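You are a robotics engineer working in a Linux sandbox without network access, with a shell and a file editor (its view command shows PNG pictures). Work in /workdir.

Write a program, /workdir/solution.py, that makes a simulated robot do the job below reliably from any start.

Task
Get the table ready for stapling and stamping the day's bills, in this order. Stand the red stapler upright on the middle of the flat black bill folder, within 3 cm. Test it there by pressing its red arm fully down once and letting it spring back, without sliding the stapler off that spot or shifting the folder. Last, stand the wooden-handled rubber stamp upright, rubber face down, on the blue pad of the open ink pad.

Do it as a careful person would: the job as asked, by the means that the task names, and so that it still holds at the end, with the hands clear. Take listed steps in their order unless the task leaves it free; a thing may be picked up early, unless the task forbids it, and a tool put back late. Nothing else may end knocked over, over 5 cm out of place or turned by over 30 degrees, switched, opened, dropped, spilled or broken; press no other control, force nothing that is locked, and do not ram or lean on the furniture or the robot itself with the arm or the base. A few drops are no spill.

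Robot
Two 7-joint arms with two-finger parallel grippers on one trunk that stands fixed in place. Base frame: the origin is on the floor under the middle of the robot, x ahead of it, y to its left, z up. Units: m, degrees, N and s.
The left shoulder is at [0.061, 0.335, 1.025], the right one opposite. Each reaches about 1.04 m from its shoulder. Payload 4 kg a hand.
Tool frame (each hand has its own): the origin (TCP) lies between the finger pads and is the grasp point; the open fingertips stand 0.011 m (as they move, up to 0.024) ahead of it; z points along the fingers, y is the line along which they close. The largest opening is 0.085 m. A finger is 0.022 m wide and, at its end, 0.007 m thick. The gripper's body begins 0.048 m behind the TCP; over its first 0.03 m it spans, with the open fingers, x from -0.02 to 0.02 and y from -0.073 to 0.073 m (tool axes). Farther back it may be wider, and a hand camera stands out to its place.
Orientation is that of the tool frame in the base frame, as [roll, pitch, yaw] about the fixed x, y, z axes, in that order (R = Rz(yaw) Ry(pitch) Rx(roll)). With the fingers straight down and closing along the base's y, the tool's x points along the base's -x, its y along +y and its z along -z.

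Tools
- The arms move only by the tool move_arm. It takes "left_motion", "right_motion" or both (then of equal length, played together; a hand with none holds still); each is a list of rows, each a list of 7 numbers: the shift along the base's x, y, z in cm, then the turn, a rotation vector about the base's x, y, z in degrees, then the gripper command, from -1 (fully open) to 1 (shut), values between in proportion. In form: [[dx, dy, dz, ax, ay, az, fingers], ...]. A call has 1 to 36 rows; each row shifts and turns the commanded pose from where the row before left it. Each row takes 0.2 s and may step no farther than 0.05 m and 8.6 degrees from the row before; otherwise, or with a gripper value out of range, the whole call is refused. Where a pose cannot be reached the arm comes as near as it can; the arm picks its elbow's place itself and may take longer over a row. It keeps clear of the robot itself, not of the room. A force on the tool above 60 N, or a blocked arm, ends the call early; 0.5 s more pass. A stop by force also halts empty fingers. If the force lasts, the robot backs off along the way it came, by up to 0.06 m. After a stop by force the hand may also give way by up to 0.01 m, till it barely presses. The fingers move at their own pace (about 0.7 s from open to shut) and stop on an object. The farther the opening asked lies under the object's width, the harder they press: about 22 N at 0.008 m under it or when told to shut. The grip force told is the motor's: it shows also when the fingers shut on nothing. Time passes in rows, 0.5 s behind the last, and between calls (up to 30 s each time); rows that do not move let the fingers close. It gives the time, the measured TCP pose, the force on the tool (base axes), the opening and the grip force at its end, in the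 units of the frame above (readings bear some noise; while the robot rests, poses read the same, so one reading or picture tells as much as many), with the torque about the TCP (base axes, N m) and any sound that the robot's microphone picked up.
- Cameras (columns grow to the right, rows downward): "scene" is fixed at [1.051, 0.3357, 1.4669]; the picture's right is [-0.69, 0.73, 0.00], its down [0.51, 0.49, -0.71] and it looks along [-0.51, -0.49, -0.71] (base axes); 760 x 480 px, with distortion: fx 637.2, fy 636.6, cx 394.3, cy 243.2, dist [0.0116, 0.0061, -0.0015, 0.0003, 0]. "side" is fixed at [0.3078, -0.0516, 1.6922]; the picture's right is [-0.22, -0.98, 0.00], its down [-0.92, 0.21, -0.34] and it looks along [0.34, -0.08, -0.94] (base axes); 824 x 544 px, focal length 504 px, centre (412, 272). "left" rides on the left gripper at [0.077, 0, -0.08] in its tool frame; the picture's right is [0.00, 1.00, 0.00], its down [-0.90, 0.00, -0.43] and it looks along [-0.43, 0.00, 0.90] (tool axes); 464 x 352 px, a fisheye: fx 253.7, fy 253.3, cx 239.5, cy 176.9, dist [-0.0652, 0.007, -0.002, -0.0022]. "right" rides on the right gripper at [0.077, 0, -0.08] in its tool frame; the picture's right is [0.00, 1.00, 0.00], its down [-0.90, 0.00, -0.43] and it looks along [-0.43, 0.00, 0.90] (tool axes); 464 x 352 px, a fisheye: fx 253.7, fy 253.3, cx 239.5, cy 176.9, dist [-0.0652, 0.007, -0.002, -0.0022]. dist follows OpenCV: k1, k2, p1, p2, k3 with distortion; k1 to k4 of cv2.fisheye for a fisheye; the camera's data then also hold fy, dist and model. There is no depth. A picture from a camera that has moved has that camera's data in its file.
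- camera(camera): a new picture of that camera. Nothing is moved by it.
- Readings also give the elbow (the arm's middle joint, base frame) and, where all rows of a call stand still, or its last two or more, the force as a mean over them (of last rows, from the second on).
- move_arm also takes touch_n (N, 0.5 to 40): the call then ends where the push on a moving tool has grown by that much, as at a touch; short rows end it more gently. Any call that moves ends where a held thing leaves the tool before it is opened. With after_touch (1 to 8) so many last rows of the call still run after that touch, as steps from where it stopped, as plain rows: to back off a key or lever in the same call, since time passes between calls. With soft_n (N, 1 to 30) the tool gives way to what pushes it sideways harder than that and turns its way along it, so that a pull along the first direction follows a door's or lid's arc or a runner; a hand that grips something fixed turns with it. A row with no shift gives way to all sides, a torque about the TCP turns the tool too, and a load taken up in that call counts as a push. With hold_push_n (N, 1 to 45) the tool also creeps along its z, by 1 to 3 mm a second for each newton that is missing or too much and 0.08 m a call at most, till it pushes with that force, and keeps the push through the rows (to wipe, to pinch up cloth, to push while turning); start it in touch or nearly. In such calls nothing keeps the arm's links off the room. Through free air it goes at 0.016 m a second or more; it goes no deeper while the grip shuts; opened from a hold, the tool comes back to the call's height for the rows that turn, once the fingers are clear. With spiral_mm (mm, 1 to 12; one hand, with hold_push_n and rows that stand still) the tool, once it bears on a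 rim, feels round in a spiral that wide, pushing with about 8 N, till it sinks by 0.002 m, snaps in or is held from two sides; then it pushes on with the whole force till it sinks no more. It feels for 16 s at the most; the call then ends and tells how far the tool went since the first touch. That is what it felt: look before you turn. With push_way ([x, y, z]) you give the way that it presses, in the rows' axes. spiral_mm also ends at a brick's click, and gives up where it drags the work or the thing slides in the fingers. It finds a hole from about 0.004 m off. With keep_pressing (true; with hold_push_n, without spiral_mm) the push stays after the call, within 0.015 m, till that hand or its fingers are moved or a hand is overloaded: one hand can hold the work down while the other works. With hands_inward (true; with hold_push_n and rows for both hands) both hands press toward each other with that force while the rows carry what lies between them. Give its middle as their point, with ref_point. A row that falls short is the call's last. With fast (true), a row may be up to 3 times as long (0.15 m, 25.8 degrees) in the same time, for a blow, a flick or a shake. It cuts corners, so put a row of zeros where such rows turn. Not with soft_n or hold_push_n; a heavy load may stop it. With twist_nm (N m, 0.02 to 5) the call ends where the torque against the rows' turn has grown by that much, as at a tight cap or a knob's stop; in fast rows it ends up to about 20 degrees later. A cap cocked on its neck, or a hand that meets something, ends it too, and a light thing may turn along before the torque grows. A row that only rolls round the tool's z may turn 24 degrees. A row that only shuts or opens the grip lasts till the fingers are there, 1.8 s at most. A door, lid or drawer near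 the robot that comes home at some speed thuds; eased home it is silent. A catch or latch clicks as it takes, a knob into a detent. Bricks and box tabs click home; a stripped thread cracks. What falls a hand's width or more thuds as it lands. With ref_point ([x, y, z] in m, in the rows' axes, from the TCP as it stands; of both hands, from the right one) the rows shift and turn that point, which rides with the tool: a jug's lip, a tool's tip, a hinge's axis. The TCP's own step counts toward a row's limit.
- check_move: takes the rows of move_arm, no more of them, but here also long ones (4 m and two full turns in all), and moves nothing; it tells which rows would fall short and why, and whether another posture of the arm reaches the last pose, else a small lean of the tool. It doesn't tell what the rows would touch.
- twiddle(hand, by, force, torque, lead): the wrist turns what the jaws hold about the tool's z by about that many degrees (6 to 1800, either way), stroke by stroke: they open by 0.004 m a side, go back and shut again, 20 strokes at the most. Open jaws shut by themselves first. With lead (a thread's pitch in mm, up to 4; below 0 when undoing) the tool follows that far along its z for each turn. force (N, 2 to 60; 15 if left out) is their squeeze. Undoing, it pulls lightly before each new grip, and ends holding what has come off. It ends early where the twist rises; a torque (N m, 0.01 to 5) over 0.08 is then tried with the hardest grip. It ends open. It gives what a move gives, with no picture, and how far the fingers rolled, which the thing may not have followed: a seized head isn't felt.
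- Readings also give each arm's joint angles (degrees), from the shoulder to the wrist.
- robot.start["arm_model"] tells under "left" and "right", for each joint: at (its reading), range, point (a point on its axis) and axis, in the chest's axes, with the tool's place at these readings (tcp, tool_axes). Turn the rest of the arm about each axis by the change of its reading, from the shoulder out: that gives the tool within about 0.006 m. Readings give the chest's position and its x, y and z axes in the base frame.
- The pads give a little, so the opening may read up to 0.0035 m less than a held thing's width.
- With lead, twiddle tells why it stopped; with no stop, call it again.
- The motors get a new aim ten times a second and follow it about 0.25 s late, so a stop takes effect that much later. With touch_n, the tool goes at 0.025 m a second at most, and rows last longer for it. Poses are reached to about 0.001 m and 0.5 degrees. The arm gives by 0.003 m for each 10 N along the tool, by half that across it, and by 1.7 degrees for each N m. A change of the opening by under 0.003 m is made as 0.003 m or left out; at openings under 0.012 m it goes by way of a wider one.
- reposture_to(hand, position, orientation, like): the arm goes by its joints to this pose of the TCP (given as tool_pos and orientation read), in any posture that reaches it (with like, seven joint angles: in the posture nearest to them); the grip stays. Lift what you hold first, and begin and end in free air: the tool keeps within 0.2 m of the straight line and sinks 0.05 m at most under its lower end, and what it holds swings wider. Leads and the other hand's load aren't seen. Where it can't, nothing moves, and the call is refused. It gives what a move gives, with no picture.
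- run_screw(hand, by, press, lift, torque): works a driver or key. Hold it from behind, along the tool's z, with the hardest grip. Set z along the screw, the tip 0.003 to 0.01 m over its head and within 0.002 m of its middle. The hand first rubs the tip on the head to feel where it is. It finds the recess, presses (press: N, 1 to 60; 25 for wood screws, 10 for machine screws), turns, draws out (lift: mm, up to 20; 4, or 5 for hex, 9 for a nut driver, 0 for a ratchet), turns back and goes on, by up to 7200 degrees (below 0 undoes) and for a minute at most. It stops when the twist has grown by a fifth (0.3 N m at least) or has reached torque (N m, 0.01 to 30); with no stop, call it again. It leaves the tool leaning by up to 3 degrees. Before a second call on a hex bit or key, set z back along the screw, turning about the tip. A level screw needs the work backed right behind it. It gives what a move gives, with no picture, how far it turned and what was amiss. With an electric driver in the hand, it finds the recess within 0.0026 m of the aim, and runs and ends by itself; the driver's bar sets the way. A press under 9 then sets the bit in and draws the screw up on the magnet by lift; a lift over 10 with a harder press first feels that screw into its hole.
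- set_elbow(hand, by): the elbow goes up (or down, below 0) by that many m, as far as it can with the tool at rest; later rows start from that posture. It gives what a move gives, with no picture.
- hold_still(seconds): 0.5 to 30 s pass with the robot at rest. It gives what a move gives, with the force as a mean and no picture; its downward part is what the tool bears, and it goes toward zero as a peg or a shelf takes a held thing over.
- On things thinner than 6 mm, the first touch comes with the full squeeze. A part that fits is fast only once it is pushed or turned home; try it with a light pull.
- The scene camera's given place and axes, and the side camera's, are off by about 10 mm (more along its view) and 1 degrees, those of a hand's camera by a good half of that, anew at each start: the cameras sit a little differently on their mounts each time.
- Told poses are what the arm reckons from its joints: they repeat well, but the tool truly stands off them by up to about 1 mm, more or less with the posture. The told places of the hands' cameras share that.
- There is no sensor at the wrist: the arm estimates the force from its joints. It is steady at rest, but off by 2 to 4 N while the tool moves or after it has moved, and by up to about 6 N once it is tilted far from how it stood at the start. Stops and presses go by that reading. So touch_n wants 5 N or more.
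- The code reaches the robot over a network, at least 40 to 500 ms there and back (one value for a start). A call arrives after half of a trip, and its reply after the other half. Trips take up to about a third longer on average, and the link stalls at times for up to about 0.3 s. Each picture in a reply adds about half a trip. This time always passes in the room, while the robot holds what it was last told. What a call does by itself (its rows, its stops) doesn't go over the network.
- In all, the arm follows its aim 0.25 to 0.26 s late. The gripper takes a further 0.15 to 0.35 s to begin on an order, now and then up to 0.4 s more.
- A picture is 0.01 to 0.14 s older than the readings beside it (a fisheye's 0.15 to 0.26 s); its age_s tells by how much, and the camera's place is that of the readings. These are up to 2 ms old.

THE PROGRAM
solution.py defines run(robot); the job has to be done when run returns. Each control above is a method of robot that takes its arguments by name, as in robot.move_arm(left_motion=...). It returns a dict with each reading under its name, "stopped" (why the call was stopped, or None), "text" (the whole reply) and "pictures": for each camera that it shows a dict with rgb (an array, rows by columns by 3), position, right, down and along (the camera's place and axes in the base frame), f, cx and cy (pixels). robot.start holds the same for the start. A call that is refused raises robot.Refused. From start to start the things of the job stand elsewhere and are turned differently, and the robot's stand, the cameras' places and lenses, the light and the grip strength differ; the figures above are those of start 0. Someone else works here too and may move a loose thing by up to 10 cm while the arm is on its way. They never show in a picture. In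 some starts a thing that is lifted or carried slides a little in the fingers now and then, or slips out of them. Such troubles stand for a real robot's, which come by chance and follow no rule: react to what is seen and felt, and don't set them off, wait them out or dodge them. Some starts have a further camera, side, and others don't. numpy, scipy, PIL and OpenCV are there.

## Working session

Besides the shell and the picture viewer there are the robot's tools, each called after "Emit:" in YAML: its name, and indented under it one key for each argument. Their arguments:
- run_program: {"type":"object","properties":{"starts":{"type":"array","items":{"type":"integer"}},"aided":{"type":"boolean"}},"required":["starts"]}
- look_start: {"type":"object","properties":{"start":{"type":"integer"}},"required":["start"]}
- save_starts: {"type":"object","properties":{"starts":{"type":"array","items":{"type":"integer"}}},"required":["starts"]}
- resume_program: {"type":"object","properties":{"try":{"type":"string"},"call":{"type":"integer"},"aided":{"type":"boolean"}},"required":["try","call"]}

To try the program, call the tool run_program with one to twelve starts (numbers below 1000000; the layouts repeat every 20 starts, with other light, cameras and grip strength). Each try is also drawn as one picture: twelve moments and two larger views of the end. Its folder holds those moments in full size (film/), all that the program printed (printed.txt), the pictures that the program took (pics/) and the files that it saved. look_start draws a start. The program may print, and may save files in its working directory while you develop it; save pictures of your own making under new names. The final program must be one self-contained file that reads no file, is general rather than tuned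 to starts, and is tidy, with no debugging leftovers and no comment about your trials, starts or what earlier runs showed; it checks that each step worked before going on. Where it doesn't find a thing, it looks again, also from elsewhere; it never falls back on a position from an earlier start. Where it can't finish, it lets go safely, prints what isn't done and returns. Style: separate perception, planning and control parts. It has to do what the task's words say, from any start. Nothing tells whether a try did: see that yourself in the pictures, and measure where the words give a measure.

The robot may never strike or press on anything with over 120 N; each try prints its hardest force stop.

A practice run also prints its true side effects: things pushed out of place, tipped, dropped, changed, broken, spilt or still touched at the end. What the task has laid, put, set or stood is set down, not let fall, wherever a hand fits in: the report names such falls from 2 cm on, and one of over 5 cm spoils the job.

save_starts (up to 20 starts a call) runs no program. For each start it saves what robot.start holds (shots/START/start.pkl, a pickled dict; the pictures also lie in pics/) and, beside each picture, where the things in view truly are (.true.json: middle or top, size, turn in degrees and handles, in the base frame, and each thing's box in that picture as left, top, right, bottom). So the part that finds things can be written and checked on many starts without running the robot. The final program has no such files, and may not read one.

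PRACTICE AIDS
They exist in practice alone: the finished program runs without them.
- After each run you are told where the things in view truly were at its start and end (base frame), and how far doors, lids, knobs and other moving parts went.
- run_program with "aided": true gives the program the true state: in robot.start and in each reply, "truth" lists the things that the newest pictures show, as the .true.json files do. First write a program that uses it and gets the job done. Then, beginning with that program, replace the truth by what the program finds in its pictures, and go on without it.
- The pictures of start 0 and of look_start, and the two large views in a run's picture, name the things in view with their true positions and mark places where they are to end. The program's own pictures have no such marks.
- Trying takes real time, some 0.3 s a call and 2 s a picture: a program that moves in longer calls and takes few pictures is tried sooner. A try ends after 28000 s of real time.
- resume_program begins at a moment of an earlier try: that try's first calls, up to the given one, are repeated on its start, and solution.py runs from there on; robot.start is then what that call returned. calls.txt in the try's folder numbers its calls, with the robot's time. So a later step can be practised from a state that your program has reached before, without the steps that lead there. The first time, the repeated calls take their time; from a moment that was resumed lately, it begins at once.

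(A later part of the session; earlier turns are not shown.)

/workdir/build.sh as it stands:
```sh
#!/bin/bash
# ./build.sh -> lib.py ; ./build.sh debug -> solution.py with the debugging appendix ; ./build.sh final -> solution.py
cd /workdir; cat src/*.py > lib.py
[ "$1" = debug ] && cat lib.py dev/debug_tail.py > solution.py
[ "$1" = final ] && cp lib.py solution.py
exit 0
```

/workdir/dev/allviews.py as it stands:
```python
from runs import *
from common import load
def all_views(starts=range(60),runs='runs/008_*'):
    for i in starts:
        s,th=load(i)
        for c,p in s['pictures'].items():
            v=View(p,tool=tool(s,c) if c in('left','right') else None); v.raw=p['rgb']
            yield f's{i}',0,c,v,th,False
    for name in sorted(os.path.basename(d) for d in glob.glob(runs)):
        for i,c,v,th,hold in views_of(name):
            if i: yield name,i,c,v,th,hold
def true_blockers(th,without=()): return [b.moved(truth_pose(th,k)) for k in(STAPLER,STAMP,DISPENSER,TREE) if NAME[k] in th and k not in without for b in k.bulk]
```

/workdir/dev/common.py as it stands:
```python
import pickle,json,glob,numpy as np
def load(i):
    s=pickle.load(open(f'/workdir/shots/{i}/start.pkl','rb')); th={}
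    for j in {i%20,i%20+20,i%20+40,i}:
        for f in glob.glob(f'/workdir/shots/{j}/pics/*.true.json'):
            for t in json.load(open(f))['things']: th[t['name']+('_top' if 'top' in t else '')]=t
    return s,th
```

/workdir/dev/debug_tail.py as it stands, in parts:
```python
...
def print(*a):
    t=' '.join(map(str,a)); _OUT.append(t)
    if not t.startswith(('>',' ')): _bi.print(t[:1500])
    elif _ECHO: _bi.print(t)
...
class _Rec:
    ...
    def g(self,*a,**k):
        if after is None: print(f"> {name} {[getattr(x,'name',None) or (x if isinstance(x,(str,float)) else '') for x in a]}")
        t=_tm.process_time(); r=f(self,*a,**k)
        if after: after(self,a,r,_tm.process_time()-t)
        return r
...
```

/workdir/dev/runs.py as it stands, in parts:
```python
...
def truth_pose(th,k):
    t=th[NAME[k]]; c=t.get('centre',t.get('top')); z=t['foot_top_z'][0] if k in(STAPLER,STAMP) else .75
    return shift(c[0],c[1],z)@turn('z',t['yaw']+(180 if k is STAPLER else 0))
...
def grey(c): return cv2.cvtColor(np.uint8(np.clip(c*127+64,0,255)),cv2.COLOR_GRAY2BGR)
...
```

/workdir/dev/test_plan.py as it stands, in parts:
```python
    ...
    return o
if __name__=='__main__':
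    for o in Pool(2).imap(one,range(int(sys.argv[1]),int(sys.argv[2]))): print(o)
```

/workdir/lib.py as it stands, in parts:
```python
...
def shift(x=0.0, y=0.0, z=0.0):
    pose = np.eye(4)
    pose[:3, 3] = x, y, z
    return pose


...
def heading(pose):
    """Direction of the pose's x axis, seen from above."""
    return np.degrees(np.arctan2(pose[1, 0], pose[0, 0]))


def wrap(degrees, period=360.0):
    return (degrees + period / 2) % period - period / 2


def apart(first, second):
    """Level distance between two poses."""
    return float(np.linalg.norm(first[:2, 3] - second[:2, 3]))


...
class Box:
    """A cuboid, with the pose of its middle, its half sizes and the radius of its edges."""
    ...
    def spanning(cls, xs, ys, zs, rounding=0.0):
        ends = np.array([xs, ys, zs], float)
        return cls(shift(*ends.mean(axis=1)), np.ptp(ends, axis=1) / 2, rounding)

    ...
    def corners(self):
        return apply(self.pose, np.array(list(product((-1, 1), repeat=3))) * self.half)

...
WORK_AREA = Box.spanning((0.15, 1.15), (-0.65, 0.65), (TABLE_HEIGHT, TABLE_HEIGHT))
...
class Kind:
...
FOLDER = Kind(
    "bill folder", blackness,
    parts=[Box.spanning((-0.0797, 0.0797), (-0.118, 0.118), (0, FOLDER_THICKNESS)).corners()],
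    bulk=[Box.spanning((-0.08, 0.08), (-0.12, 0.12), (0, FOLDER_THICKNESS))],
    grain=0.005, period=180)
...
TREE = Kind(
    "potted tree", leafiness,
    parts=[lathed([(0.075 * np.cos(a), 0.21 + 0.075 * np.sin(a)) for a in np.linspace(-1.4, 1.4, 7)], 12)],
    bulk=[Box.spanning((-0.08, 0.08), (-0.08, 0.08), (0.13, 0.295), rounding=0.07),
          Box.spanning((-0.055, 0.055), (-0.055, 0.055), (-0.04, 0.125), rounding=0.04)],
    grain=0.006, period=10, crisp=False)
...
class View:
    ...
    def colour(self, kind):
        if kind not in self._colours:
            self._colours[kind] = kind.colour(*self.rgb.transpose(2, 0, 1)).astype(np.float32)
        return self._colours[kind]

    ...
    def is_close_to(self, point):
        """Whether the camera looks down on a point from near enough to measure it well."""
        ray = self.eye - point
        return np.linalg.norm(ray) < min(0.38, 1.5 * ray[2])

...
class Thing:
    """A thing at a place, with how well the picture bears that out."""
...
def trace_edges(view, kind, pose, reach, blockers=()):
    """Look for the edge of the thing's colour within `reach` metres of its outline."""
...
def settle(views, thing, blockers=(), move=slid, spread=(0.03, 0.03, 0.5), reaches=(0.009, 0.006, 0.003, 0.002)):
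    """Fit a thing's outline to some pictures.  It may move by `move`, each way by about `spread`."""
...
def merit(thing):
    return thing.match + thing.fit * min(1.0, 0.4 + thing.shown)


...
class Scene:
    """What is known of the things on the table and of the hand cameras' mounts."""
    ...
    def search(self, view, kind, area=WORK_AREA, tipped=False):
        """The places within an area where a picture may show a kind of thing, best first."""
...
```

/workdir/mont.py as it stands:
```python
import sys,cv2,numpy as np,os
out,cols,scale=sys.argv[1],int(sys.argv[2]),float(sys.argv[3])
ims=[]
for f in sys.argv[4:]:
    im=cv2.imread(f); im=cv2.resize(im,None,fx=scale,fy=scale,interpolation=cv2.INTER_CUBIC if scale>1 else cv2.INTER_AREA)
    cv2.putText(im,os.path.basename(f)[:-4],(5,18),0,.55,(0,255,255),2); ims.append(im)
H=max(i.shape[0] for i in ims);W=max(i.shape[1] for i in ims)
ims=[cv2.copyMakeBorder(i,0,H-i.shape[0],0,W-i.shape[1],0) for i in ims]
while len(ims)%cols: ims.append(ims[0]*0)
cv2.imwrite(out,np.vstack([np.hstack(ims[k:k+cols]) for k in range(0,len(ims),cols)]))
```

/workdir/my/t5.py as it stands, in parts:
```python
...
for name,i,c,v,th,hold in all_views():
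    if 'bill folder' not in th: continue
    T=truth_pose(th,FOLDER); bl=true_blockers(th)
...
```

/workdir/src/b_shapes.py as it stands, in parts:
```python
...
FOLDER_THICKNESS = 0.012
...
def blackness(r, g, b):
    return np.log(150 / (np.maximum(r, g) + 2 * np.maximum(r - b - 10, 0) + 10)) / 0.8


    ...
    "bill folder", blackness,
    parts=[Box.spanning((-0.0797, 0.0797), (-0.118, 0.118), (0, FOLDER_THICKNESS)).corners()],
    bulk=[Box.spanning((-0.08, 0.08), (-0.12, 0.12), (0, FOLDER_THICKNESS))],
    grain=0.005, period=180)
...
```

View /workdir/my/m.png

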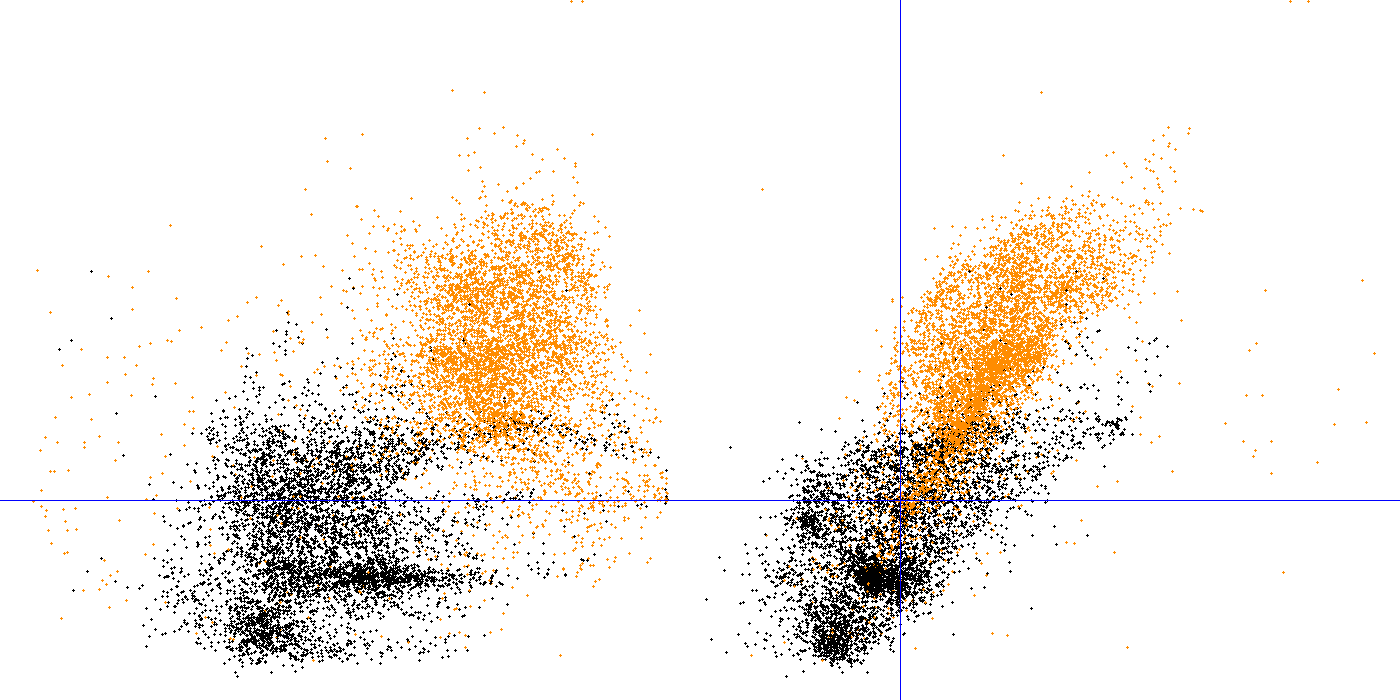

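```bash
cd /workdir && cat > my/t6.py <<'EOF'
import pickle,numpy as np,cv2
from scipy.optimize import minimize
D=[d for d in pickle.load(open('my/foldercol.pkl','rb')) if len(d[5])>20]
def f(c): r,g,b=(c+10).T; return np.c_[np.log(g),np.log(r/g),np.log(g/b)]
def ref(d,mode):
    F=f(d[5])
    if mode==0: return np.zeros(3)
    if mode==1: return np.median(F,axis=0)
    if mode==2:
        ok=(F[:,2]-.3*F[:,1]>np.median(F[:,2]-.3*F[:,1])); return np.median(F[ok],axis=0)
for mode in(0,1,2):
    Xi=[f(d[3])-ref(d,mode) for d in D]; Xo=[f(d[4])-ref(d,mode) for d in D]
    A=np.array(Xi);B=np.array(Xo)
    def cost(w):
        e=(1/(1+np.exp(np.clip(A@w[:3]+w[3],-30,30)))).mean(1)+(1/(1+np.exp(np.clip(-B@w[:3]-w[3],-30,30)))).mean(1)
        return (e**2).mean()+2e-6*(w[:3]**2).sum()
    r=minimize(cost,[-3,0,-10,14*(mode==0)-2*(mode>0)]); w=r.x
    e=((A@w[:3]+w[3])<0).mean(1)+((B@w[:3]+w[3])>0).mean(1)
    print(mode,np.round(w,2),round(r.fun,4),np.round(np.percentile(e,[50,90,95,99,100]),2),[(D[k][0],D[k][1],D[k][2],round(e[k],2)) for k in np.argsort(-e)[:10]])
    print('   levels',np.round(np.percentile(A@w[:3]+w[3],[5,25,50,75]),1),np.round(np.percentile(B@w[:3]+w[3],[25,50,75,95]),1))
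def old(c): r,g,b=c.T; return np.log(150/(np.maximum(r,g)+2*np.maximum(r-b-10,0)+10))/.8
e=np.array([(old(d[3])<.5).mean()+(old(d[4])>.5).mean() for d in D]); print('old',np.round(np.percentile(e,[50,90,95,99,100]),2))
EOF
export OMP_NUM_THREADS=1 OPENBLAS_NUM_THREADS=1; python3 my/t6.py
```

```text
0 [-10.41   8.87 -52.19  50.12] 0.0634 [0.04 0.31 0.55 0.97 1.23] [('s59', 0, 'scene', np.float64(1.23)), ('s5', 0, 'scene', np.float64(1.2)), ('s10', 0, 'scene', np.float64(1.03)), ('008_start11', 105, 'left', np.float64(0.99)), ('008_start10', 6, 'scene', np.float64(0.99)), ('008_start11', 98, 'left', np.float64(0.97)), ('s19', 0, 'right', np.float64(0.9)), ('s19', 0, 'scene', np.float64(0.89)), ('s7', 0, 'scene', np.float64(0.88)), ('008_start11', 75, 'left', np.float64(0.85))]
   levels [-0.5  5.5  8.3 11.3] [-9.2 -6.4 -3.8  1.5]
1 [ -6.15 -11.41 -57.83  -3.76] 0.0354 [0.03 0.23 0.31 0.63 1.06] [('s5', 0, 'scene', np.float64(1.06)), ('s19', 0, 'scene', np.float64(0.9)), ('s59', 0, 'scene', np.float64(0.76)), ('008_start11', 57, 'left', np.float64(0.7)), ('008_start11', 63, 'left', np.float64(0.63)), ('008_start11', 50, 'left', np.float64(0.62)), ('008_start11', 15, 'left', np.float64(0.55)), ('s40', 0, 'scene', np.float64(0.46)), ('s45', 0, 'scene', np.float64(0.44)), ('s51', 0, 'scene', np.float64(0.4))]
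   levels [ 1.6  6.   8.6 10.8] [-7.2 -5.5 -3.8  0.7]
2 [ -5.06  -0.36 -55.78  -6.13] 0.0323 [0.03 0.21 0.29 0.7  1.  ] [('008_start6', 65, 'left', np.float64(1.0)), ('s5', 0, 'scene', np.float64(1.0)), ('s10', 0, 'scene', np.float64(0.92)), ('s19', 0, 'scene', np.float64(0.92)), ('008_start10', 6, 'scene', np.float64(0.82)), ('s59', 0, 'scene', np.float64(0.7)), ('008_start11', 105, 'left', np.float64(0.6)), ('s7', 0, 'scene', np.float64(0.57)), ('s45', 0, 'scene', np.float64(0.45)), ('008_start11', 98, 'left', np.float64(0.42))]
   levels [2.2 5.6 7.2 8.6] [-6.4 -5.4 -3.9  0.5]
old [0.06 0.49 0.77 1.   1.25]
```

```bash
cd /workdir && cat > my/t7.py <<'EOF'
import sys; sys.path.insert(0,'dev')
from allviews import *
from multiprocessing import Pool
def mk(wl,q,sm=0):
    def f(r,g,b):
        light,red,yellow=np.log(g+10),np.log((r+10)/(g+10)),np.log((g+10)/(b+10))
        woody=(red>0)&(red<.2)&(g>50)&(yellow>red*.6)
        woody&=yellow>np.percentile(yellow[woody],q) if woody.any() else True
        ref=np.median((yellow+wl*light)[woody])
        if sm: yellow=cv2.GaussianBlur(yellow,(0,0),sm)
        return (ref-yellow-wl*light)/(.15+.8*wl)
    return f
parts=[np.vstack([Box.spanning((-.076,.076),(-.116,.116),(0,.012)).corners(),Box.spanning((-.079,.079),(-.119,.119),(.003,.008)).corners()])]
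K={n:Kind('f',c,parts,FOLDER.bulk,.005,180) for n,c in dict(old=blackness,a=mk(.09,50),b=mk(.18,50),c=mk(.3,50),d=mk(.18,25)).items()}
V=[x for x in all_views(range(0,60)) if 'bill folder' in x[4]]
def one(j):
    name,i,c,v,th,hold=V[j]; T=truth_pose(th,FOLDER); bl=true_blockers(th,(TREE,)); o={}
    sh=trace_edges(v,FOLDER,T,.002,bl).shown
    if sh<.35: return
    S=Scene(); S.blockers=lambda k:bl
    for n,k in K.items():
        t=settle([v],Thing(k,T),bl); f=S.search(v,k,WORK_AREA if name[0]=='s' else Box(shift(*T[:3,3]),np.array([.13,.13,0])))
        good=[g for g in f if apart(g.pose,T)<.03 and abs(wrap(heading(g.pose)-heading(T),180))<10]; bad=[g for g in f if g not in good]
        o[n]=(t.fit,apart(t.pose,T),merit(good[0]) if good else 0,merit(bad[0]) if bad else 0)
    v._colours.clear()
    return name,i,c,sh,o
if __name__=='__main__':
    R=[r for r in Pool(2).map(one,range(len(V))) if r]; pickle.dump(R,open('my/r7.pkl','wb'))
    for grp,sel in(('fixed',lambda r:r[2] in('scene','side')),('hand full',lambda r:r[2] in('left','right') and r[3]>.7),('hand part',lambda r:r[2] in('left','right') and r[3]<=.7)):
        for n in K:
            A=np.array([r[4][n] for r in R if sel(r)]); p=lambda a,q:np.round(np.percentile(a,q),2)
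            print(grp,n,len(A),'fit',p(A[:,0],[0,3,10,50]),'merit',p(A[:,2],[0,3,10,50]),'false',p(A[:,3],[90,97,100]),'wrong first',(A[:,3]>A[:,2]).sum())
EOF
export OMP_NUM_THREADS=1 OPENBLAS_NUM_THREADS=1; time python3 my/t7.py
```

```text
fixed old 136 fit [0.06 0.16 0.29 0.66] merit [0.   0.   0.   1.44] false [1.05 1.16 1.3 ] wrong first 27
fixed a 136 fit [0.   0.02 0.2  0.69] merit [0.   0.   0.   1.52] false [0.93 1.13 1.47] wrong first 16
fixed b 136 fit [0.   0.04 0.2  0.69] merit [0.   0.   0.   1.53] false [0.98 1.12 1.41] wrong first 22
fixed c 136 fit [0.   0.05 0.21 0.66] merit [0.   0.   0.   1.51] false [1.02 1.11 1.34] wrong first 27
fixed d 136 fit [0.   0.04 0.2  0.69] merit [0.   0.   0.   1.53] false [0.97 1.13 1.44] wrong first 22
hand full old 231 fit [0.   0.48 0.6  0.89] merit [0.   0.9  1.24 1.52] false [0.   0.   0.75] wrong first 3
hand full a 231 fit [0.   0.46 0.52 0.88] merit [1.02 1.19 1.31 1.56] false [0.   0.84 0.97] wrong first 0
hand full b 231 fit [0.   0.47 0.55 0.9 ] merit [0.85 1.11 1.3  1.58] false [0.   0.   0.82] wrong first 0
hand full c 231 fit [0.   0.47 0.58 0.91] merit [0.71 1.14 1.31 1.57] false [0.   0.   0.79] wrong first 0
hand full d 231 fit [0.   0.47 0.55 0.9 ] merit [0.84 1.14 1.31 1.58] false [0.   0.   0.82] wrong first 0
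hand part old 120 fit [0.   0.57 0.74 0.93] merit [0.  0.  0.  0.9] false [0.76 0.99 1.05] wrong first 33
hand part a 120 fit [0.   0.45 0.67 0.88] merit [0.   0.   0.   1.06] false [0.9  1.   1.13] wrong first 17
hand part b 120 fit [0.   0.5  0.73 0.92] merit [0.  0.  0.  1.1] false [0.85 0.95 1.03] wrong first 15
hand part c 120 fit [0.   0.6  0.73 0.94] merit [0.   0.   0.   1.08] false [0.85 0.97 1.05] wrong first 20
hand part d 120 fit [0.   0.5  0.73 0.92] merit [0.  0.  0.  1.1] false [0.86 0.94 1.03] wrong first 18
real	4m54.773s
user	9m17.855s
sys	0m10.039s
```

```bash
cd /workdir && for s in 0 3 6 8 11; do echo == $s; grep -B16 "PRESS share" runs/008_start$s/debug.txt | cut -c1-150 | sed 's/move_arm//; s/rpy/ /' ; done | grep -v "^--" | awk '{print}' | head -100
```

```text
== 0
  #41 t82.6  left n3  pos[0.5016, -0.0503, 0.8473]  [-180.0, -0.0, -86.0] F[0.7, -1.0, 0.5] w0.0000 g18  
  #42 t83.9  left n3  pos[0.502, -0.0509, 0.845]  [180.0, 0.0, -86.0] F[0.9, -0.9, 2.0] w0.0000 g18  
  #43 t85.2  left n3  pos[0.5019, -0.0508, 0.8448]  [180.0, 0.0, -86.0] F[-0.4, 0.6, 7.1] w0.0000 g12  
  #44 t86.5  left n3  pos[0.502, -0.0503, 0.8441]  [-180.0, -0.0, -86.0] F[-0.2, 0.2, 9.3] w0.0000 g12  
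  #45 t87.8  left n3  pos[0.502, -0.05, 0.8421]  [-180.0, -0.0, -86.0] F[-1.4, 1.1, 11.5] w0.0000 g12  
  #46 t89.1  left n3  pos[0.5022, -0.0493, 0.8405]  [-180.0, -0.0, -86.0] F[-2.1, 1.9, 13.8] w0.0000 g12  
  #47 t90.4  left n3  pos[0.5019, -0.0487, 0.8387]  [-180.0, -0.0, -86.0] F[-1.3, 0.9, 15.4] w0.0000 g12  
  #48 t91.7  left n3  pos[0.502, -0.0486, 0.8372]  [-180.0, -0.0, -86.0] F[-0.1, 0.1, 16.6] w0.0000 g12  
  #49 t93.0  left n3  pos[0.502, -0.0481, 0.835]  [-180.0, -1.0, -86.0] F[-1.2, 1.3, 19.2] w0.0000 g12  
  #50 t94.3  left n3  pos[0.502, -0.0476, 0.8338]  [-180.0, -1.0, -86.0] F[-2.4, 2.3, 21.3] w0.0000 g12  
  #51 t95.6  left n3  pos[0.502, -0.0473, 0.8321]  [-180.0, -1.0, -86.0] F[-1.8, 1.6, 22.2] w0.0000 g12  
  #52 t96.9  left n3  pos[0.5019, -0.0469, 0.8306]  [-180.0, -1.0, -86.0] F[-0.6, 0.6, 23.2] w0.0000 g12  
  #53 t98.2  left n3  pos[0.502, -0.0466, 0.8285]  [-180.0, -1.0, -86.0] F[-1.6, 1.2, 25.7] w0.0000 g12  
  #54 t99.5  left n3  pos[0.5019, -0.0466, 0.8284]  [-179.0, -1.0, -86.0] F[-1.7, 1.0, 29.0] w0.0000 g12  
  #55 t102.3  left n10  pos[0.5015, -0.0501, 0.8466]  [-180.0, 0.0, -86.0] F[0.1, -0.1, -1.9] w0.0000 g18  
  #56 t104.8  left n9  pos[0.5014, -0.0511, 0.9391]  [180.0, -0.0, -86.0] F[0.6, -0.8, -0.9] w0.0000 g18  
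    PRESS share 1.00
== 3
  #42 t75.8  left n3  pos[0.3941, -0.0657, 0.8447]  [-180.0, -0.0, 75.0] F[-0.9, 0.9, 0.9] w0.0000 g14  
  #43 t76.9  left n3  pos[0.3942, -0.0657, 0.8445]  [-180.0, 0.0, 75.0] F[-2.0, 2.3, 6.0] w0.0000 g14  
  #44 t78.1  left n3  pos[0.3942, -0.0655, 0.8442]  [180.0, 0.0, 75.0] F[-2.5, 2.2, 10.6] w0.0000 g14  
  #45 t79.4  left n3  pos[0.3943, -0.0649, 0.8425]  [180.0, 1.0, 75.0] F[-3.0, 3.9, 12.7] w0.0000 g14  
  #46 t80.6  left n3  pos[0.3944, -0.0645, 0.8414]  [180.0, 1.0, 75.0] F[-2.0, 2.2, 14.1] w0.0000 g14  
  #47 t81.7  left n3  pos[0.3945, -0.0641, 0.8399]  [180.0, 1.0, 75.0] F[-3.2, 2.8, 16.6] w0.0000 g14  
  #48 t82.9  left n3  pos[0.3947, -0.0635, 0.8382]  [180.0, 1.0, 75.0] F[-3.1, 3.7, 19.1] w0.0000 g14  
  #49 t84.1  left n3  pos[0.3948, -0.0632, 0.8369]  [180.0, 1.0, 75.0] F[-2.4, 3.3, 21.7] w0.0000 g14  
  #50 t85.2  left n3  pos[0.3952, -0.0628, 0.835]  [179.0, 1.0, 75.0] F[-2.0, 2.3, 24.3] w0.0000 g14  
  #51 t86.4  left n3  pos[0.3952, -0.0624, 0.8334]  [179.0, 1.0, 75.0] F[-1.5, 2.2, 26.6] w0.0000 g15  
  #52 t87.6  left n3  pos[0.3954, -0.0619, 0.8317]  [179.0, 1.0, 75.0] F[-1.8, 4.6, 28.6] w0.0000 g14  
  #53 t88.8  left n3  pos[0.3953, -0.0618, 0.8303]  [179.0, 2.0, 75.0] F[-2.0, 2.7, 30.2] w0.0000 g14  
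  #54 t89.9  left n3  pos[0.3955, -0.0614, 0.8286]  [179.0, 2.0, 75.0] F[-1.9, 2.5, 33.7] w0.0000 g14  
  #55 t91.1  left n3  pos[0.3956, -0.0613, 0.8284]  [179.0, 2.0, 75.0] F[-2.6, 2.6, 38.1] w0.0000 g14  
  #56 t93.7  left n10  pos[0.394, -0.065, 0.8477]  [180.0, 0.0, 75.0] F[-0.4, 0.2, -1.1] w0.0000 g19  
  #57 t96.1  left n9  pos[0.3941, -0.0649, 0.9386]  [180.0, 0.0, 75.0] F[-1.1, -0.6, -1.2] w0.0000 g18  
    PRESS share 0.98
== 6
  #79 t151.6  left n3  pos[0.5699, -0.1549, 0.8461]  [-180.0, -10.0, -55.0] F[-0.4, 0.6, 2.8] w0.0000 g14  
  #80 t152.8  left n3  pos[0.5699, -0.1549, 0.846]  [-180.0, -10.0, -55.0] F[-1.2, 1.6, 6.7] w0.0000 g13  
  #81 t154.1  left n3  pos[0.57, -0.1545, 0.8447]  [-180.0, -10.0, -55.0] F[-1.7, 2.0, 8.4] w0.0000 g13  
  #82 t155.3  left n3  pos[0.5696, -0.1542, 0.8433]  [-180.0, -10.0, -55.0] F[-1.1, 2.2, 9.5] w0.0000 g13  
  #83 t156.5  left n3  pos[0.5693, -0.1538, 0.8414]  [-180.0, -10.0, -55.0] F[-1.3, 2.0, 10.7] w0.0000 g13  
  #84 t157.8  left n3  pos[0.5692, -0.1538, 0.8396]  [-180.0, -10.0, -55.0] F[-2.3, 2.8, 12.2] w0.0000 g13  
  #85 t159.0  left n3  pos[0.5689, -0.1533, 0.8379]  [-180.0, -10.0, -55.0] F[-0.4, 0.9, 12.9] w0.0000 g13  
  #86 t160.2  left n3  pos[0.5686, -0.1531, 0.8361]  [-180.0, -10.0, -55.0] F[-1.0, 1.0, 13.8] w0.0000 g13  
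  #87 t161.4  left n3  pos[0.5685, -0.1526, 0.8346]  [-180.0, -10.0, -55.0] F[-1.7, 1.9, 15.4] w0.0000 g13  
  #88 t162.6  left n3  pos[0.5683, -0.1524, 0.8324]  [-180.0, -11.0, -55.0] F[-2.3, 2.4, 17.4] w0.0000 g13  
  #89 t163.8  left n3  pos[0.5683, -0.1524, 0.8309]  [-180.0, -11.0, -55.0] F[-2.5, 1.7, 18.9] w0.0000 g13  
  #90 t165.1  left n3  pos[0.5679, -0.1518, 0.8295]  [-180.0, -11.0, -55.0] F[-2.1, 2.0, 20.5] w0.0000 g13  
  #91 t166.3  left n3  pos[0.5679, -0.1519, 0.8278]  [-180.0, -11.0, -55.0] F[-2.8, 2.9, 22.3] w0.0000 g13  
  #92 t167.5  left n3  pos[0.5679, -0.1518, 0.8272]  [-180.0, -11.0, -55.0] F[-1.7, 1.6, 24.2] w0.0000 g13  
  #93 t170.9  left n10  pos[0.5697, -0.1551, 0.8494]  [-180.0, -10.0, -55.0] F[0.2, 1.3, 0.7] w0.0000 g13  
  #94 t174.1  left n9  pos[0.5598, -0.1406, 0.937]  [180.0, -10.0, -55.0] F[-0.3, 1.0, -0.2] w0.0000 g13  
    PRESS share 1.13
== 8
  #111 t204.5  left n11 {'touch_n': 6.0} pos[0.394, 0.0013, 0.8471]  [180.0, 0.0, -86.0] F[-0.6, -0.7, -1.7] w0.0000 g22  
  #112 t205.7  left n3  pos[0.394, 0.0013, 0.8475]  [180.0, 0.0, -86.0] F[-0.6, -0.6, -1.7] w0.0000 g22  
  #113 t207.0  left n3  pos[0.3939, 0.0009, 0.8442]  [180.0, 0.0, -86.0] F[-0.2, -0.6, -0.8] w0.0000 g22  
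  #114 t208.3  left n3  pos[0.3942, 0.0008, 0.8441]  [180.0, 0.0, -86.0] F[-1.4, 0.6, 4.4] w0.0000 g26  
  #115 t209.5  left n3  pos[0.3942, 0.0011, 0.8434]  [180.0, -0.0, -86.0] F[-0.8, 1.4, 7.8] w0.0000 g26  
  #116 t210.8  left n3  pos[0.3942, 0.0017, 0.8415]  [180.0, -0.0, -86.0] F[-0.6, 0.8, 9.6] w0.0000 g26  
  #117 t212.0  left n3  pos[0.3942, 0.002, 0.8397]  [180.0, -0.0, -86.0] F[-0.8, 2.3, 12.2] w0.0000 g26  
  #118 t213.3  left n3  pos[0.3941, 0.0027, 0.8377]  [180.0, -0.0, -86.0] F[-1.5, 3.1, 14.7] w0.0000 g26  
  #119 t214.6  left n3  pos[0.3941, 0.0031, 0.8362]  [-180.0, -0.0, -86.0] F[-2.0, 2.3, 16.0] w0.0000 g26  
  #120 t215.8  left n3  pos[0.394, 0.0035, 0.8342]  [-180.0, -0.0, -86.0] F[-1.8, 2.5, 18.3] w0.0000 g26  
  #121 t217.1  left n3  pos[0.3941, 0.0039, 0.8322]  [-180.0, -1.0, -86.0] F[-2.2, 1.6, 20.2] w0.0000 g25  
  #122 t218.3  left n3  pos[0.3939, 0.0045, 0.8305]  [-180.0, -1.0, -86.0] F[-0.9, 1.3, 21.5] w0.0000 g26  
  #123 t219.6  left n3  pos[0.394, 0.005, 0.8283]  [-180.0, -1.0, -86.0] F[-0.8, 1.5, 24.2] w0.0000 g26  
  #124 t220.9  left n3  pos[0.3941, 0.0051, 0.8281]  [-180.0, -1.0, -86.0] F[-1.3, 0.5, 27.3] w0.0000 g26  
  #125 t223.5  left n10  pos[0.3943, 0.0015, 0.8478]  [180.0, 0.0, -86.0] F[1.5, -0.1, 0.5] w0.0000 g22  
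  #126 t226.0  left n9  pos[0.3936, 0.0006, 0.9386]  [180.0, 0.0, -86.0] F[0.8, -0.2, -0.4] w0.0000 g23  
    PRESS share 0.97
== 11
  #119 t234.9  left n11 {'touch_n': 6.0} pos[0.4234, -0.0106, 0.8472]  [-180.0, -0.0, -86.0] F[1.3, -1.3, 0.7] w0.0000 g27  
  #120 t236.1  left n3  pos[0.4234, -0.0105, 0.8475]  [-180.0, -0.0, -86.0] F[1.2, -1.3, 0.7] w0.0000 g26  
  #121 t237.3  left n3  pos[0.4231, -0.0103, 0.8444]  [-180.0, -0.0, -86.0] F[0.7, -1.2, 0.7] w0.0000 g26  
  #122 t238.4  left n3  pos[0.4232, -0.0104, 0.8443]  [-180.0, -0.0, -86.0] F[0.3, -0.4, 5.8] w0.0000 g22  
  #123 t239.6  left n3  pos[0.4232, -0.0102, 0.843]  [-180.0, -0.0, -86.0] F[-0.5, 1.2, 8.9] w0.0000 g23  
  #124 t240.8  left n3  pos[0.4232, -0.0097, 0.8411]  [-180.0, -0.0, -86.0] F[-1.9, 1.5, 10.2] w0.0000 g23  
  #125 t241.9  left n3  pos[0.423, -0.0092, 0.8394]  [-180.0, -0.0, -86.0] F[-1.8, 0.1, 12.4] w0.0000 g22  
  #126 t243.1  left n3  pos[0.423, -0.0086, 0.8374]  [-180.0, -1.0, -85.0] F[-0.2, 1.8, 16.3] w0.0000 g23  
  #127 t244.3  left n3  pos[0.4229, -0.0081, 0.8356]  [-179.0, -1.0, -85.0] F[0.4, -1.6, 15.3] w0.0000 g23  
  #128 t245.4  left n3  pos[0.4233, -0.0077, 0.8332]  [-180.0, -0.0, -85.0] F[0.1, 1.5, 17.2] w0.0000 g23  
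  #129 t246.6  left n3  pos[0.4231, -0.0072, 0.8316]  [-180.0, -1.0, -85.0] F[-0.3, 1.2, 18.6] w0.0000 g23  
  #130 t247.8  left n3  pos[0.4231, -0.0068, 0.8298]  [-179.0, -1.0, -85.0] F[0.8, -0.5, 20.0] w0.0000 g23  
  #131 t248.9  left n3  pos[0.4231, -0.0066, 0.8282]  [-179.0, -1.0, -85.0] F[0.3, -0.2, 23.4] w0.0000 g23  
  #132 t250.1  left n3  pos[0.4231, -0.0066, 0.8281]  [-179.0, -1.0, -86.0] F[-1.2, 1.1, 29.0] w0.0000 g23  
  #133 t252.8  left n10  pos[0.4228, -0.0105, 0.8475]  [180.0, 0.0, -85.0] F[2.4, -1.8, -0.5] w0.0000 g27  
  #134 t255.2  left n9  pos[0.4234, -0.01, 0.9391]  [180.0, 0.0, -85.0] F[0.9, -3.0, 0.1] w0.0000 g26  
    PRESS share 0.99
```

```bash
cd /workdir && cat runs/007_start5/calls.txt | head -50; tail -30 runs/007_start5/printed.txt | cut -c1-200; ls runs/007_start5/pics | grep png | head -40
```

```text
1 1.9 s move_arm
2 3.6 s move_arm
3 3.9 s camera
4 4.3 s camera
5 7.0 s move_arm
6 7.3 s camera
7 7.7 s camera
8 10.4 s move_arm
9 10.7 s camera
10 15.4 s move_arm
11 15.7 s camera
12 27.9 s move_arm
13 28.2 s camera
14 31.4 s move_arm
15 31.7 s camera
16 36.7 s move_arm
17 37.0 s camera
18 41.7 s move_arm
19 42.0 s camera
20 44.1 s move_arm
21 45.5 s move_arm
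22 50.3 s move_arm
23 50.5 s camera
24 52.8 s move_arm
25 54.7 s move_arm
26 55.0 s camera
27 57.5 s move_arm
28 59.2 s move_arm
29 61.8 s move_arm
30 63.2 s move_arm
31 63.5 s camera
32 65.5 s camera
33 67.5 s camera
34 70.3 s camera
35 73.1 s camera
36 76.2 s camera
37 82.7 s move_arm
Setback: the left hand did not finish a move: stopped in row 7 (left hand): the held thing left the tool; the commanded pose is now the measured one.
Setback: no hand can reach the stapler.
Setback: no hand can reach the stapler.
Setback: no hand can reach the stapler.
Setback: no hand can reach the stapler.
Setback: no hand can reach the stapler.
Setback: no hand can reach the stapler.
Not done: standing the stapler on the folder; testing the stapler; checking the stapler's place; standing the stamp on the ink pad.
000_left.png
000_right.png
000_scene.png
000_side.png
003_left.png
004_right.png
007_scene.png
008_side.png
010_left.png
013_left.png
016_left.png
018_left.png
021_left.png
024_left.png
029_left.png
032_left.png
039_left.png
040_left.png
041_left.png
042_left.png
044_left.png
045_left.png
```

```bash
cd /workdir && python3 - <<'EOF'
import re
def sub(f,a,b):
    s=open(f).read(); assert s.count(a)==1,(f,a,s.count(a)); open(f,'w').write(s.replace(a,b))
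sub('src/b_shapes.py','''    return np.log(150 / (np.maximum(r, g) + 2 * np.maximum(r - b - 10, 0) + 10)) / 0.8
''','''    """Darker and less yellow than the table.  In the sun, black shines as brightly as wood, but stays grey."""
    red, yellow = np.log((r + 10) / (g + 10)), np.log((g + 10) / (b + 10))
    tone = yellow + 0.16 * np.log(g + 10)
    table = (red > 0) & (red < 0.2) & (yellow > 0.6 * red) & (g > 50)
    table_tone = np.median(tone[table & (yellow >= np.median(yellow[table]))]) if table.any() else 0.9
    return (table_tone - tone) / 0.28
''')
sub('src/b_shapes.py','''    parts=[Box.spanning((-0.0797, 0.0797), (-0.118, 0.118), (0, FOLDER_THICKNESS)).corners()],
''','''    parts=[np.vstack([Box.spanning((-0.076, 0.076), (-0.116, 0.116), (0, FOLDER_THICKNESS)).corners(),
                      Box.spanning((-0.079, 0.079), (-0.119, 0.119), (0.003, 0.008)).corners()])],
''')
EOF
./build.sh; cat > my/t2.py <<'EOF'
import sys; sys.path.insert(0,'dev')
from allviews import *
data=[]
for name,i,c,v,th,hold in all_views(()):
        if name!='008_start10' and c in('left','right') and 'bill folder' in th and i>12:
            T=truth_pose(th,FOLDER)
            if v.is_close_to(T[:3,3]):
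                bl=true_blockers(th,(TREE,))
                e=trace_edges(v,FOLDER,T,.004,bl)
                if e.shown>.35: data.append((name,i,v,T,bl,e.shown))
def score(parts):
    K=Kind('f',blackness,parts,FOLDER.bulk,.005,180); fs=[]
    for name,i,v,T,bl,sh in data[::2]:
        v._colours[K]=v.colour(FOLDER)
        t=settle([v],Thing(K,T),bl,reaches=(.004,.002),spread=(.003,.003,.02)); fs.append((t.fit,sh)); del v._colours[K]
    fs=np.array(fs); return [(np.round(np.percentile(f,[0,10,50,90]),2),round(np.mean(f),3)) for f in(fs[fs[:,1]>.6,0],fs[fs[:,1]<=.6,0])]
for a,b,c,d,z in((.076,.116,.079,.119,.008),(.076,.116,.08,.12,.007),(.077,.117,.08,.12,.007),(.077,.118,.079,.1195,.008),(.075,.115,.079,.119,.009),(.076,.117,.0785,.12,.008),(.076,.118,.078,.12,.009)):
    print(a,b,c,d,z,score([np.vstack([Box.spanning((-a,a),(-b,b),(0,.012)).corners(),Box.spanning((-c,c),(-d,d),(.003,z)).corners()])]))
EOF
export OMP_NUM_THREADS=1 OPENBLAS_NUM_THREADS=1; python3 my/t2.py
```

```text
0.076 0.116 0.079 0.119 0.008 [(array([0.8 , 0.86, 0.92, 0.96]), np.float64(0.918)), (array([0.49, 0.76, 0.92, 0.98]), np.float64(0.882))]
0.076 0.116 0.08 0.12 0.007 [(array([0.64, 0.72, 0.84, 0.93]), np.float64(0.845)), (array([0.68, 0.74, 0.91, 0.97]), np.float64(0.877))]
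0.077 0.117 0.08 0.12 0.007 [(array([0.64, 0.71, 0.81, 0.93]), np.float64(0.806)), (array([0.67, 0.74, 0.9 , 0.98]), np.float64(0.87))]
0.077 0.118 0.079 0.1195 0.008 [(array([0.77, 0.78, 0.87, 0.94]), np.float64(0.86)), (array([0.64, 0.73, 0.89, 0.98]), np.float64(0.876))]
0.075 0.115 0.079 0.119 0.009 [(array([0.72, 0.84, 0.93, 0.96]), np.float64(0.911)), (array([0.69, 0.73, 0.88, 0.98]), np.float64(0.87))]
0.076 0.117 0.0785 0.12 0.008 [(array([0.74, 0.79, 0.9 , 0.94]), np.float64(0.883)), (array([0.47, 0.6 , 0.92, 0.98]), np.float64(0.839))]
0.076 0.118 0.078 0.12 0.009 [(array([0.67, 0.7 , 0.87, 0.92]), np.float64(0.834)), (array([0.46, 0.62, 0.92, 0.98]), np.float64(0.841))]
```

```bash
cd /workdir && python3 mont.py my/m.png 3 1.4 runs/007_start5/pics/0{32,39,44,45}_left.png $(ls runs/007_start5/film/*.png | tail -2); ls runs/007_start5/film runs/007_start5/pics | head -80 | tr '\n' ' '
```

```text
runs/007_start5/film: 00_0s.png 01_7s.png 02_7s.png 03_28s.png 04_37s.png 05_42s.png 06_50s.png 07_57s.png 08_63s.png 09_76s.png 10_83s.png 11_83s.png  runs/007_start5/pics: 000_left.json 000_left.png 000_right.json 000_right.png 000_scene.json 000_scene.png 000_side.json 000_side.png 003_left.json 003_left.png 004_right.json 004_right.png 007_scene.json 007_scene.png 008_side.json 008_side.png 010_left.json 010_left.png 013_left.json 013_left.png 016_left.json 016_left.png 018_left.json 018_left.png 021_left.json 021_left.png 024_left.json 024_left.png 029_left.json 029_left.png 032_left.json 032_left.png 039_left.json 039_left.png 040_left.json 040_left.png 041_left.json 041_left.png 042_left.json 042_left.png 044_left.json 044_left.png 045_left.json 045_left.png 
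```

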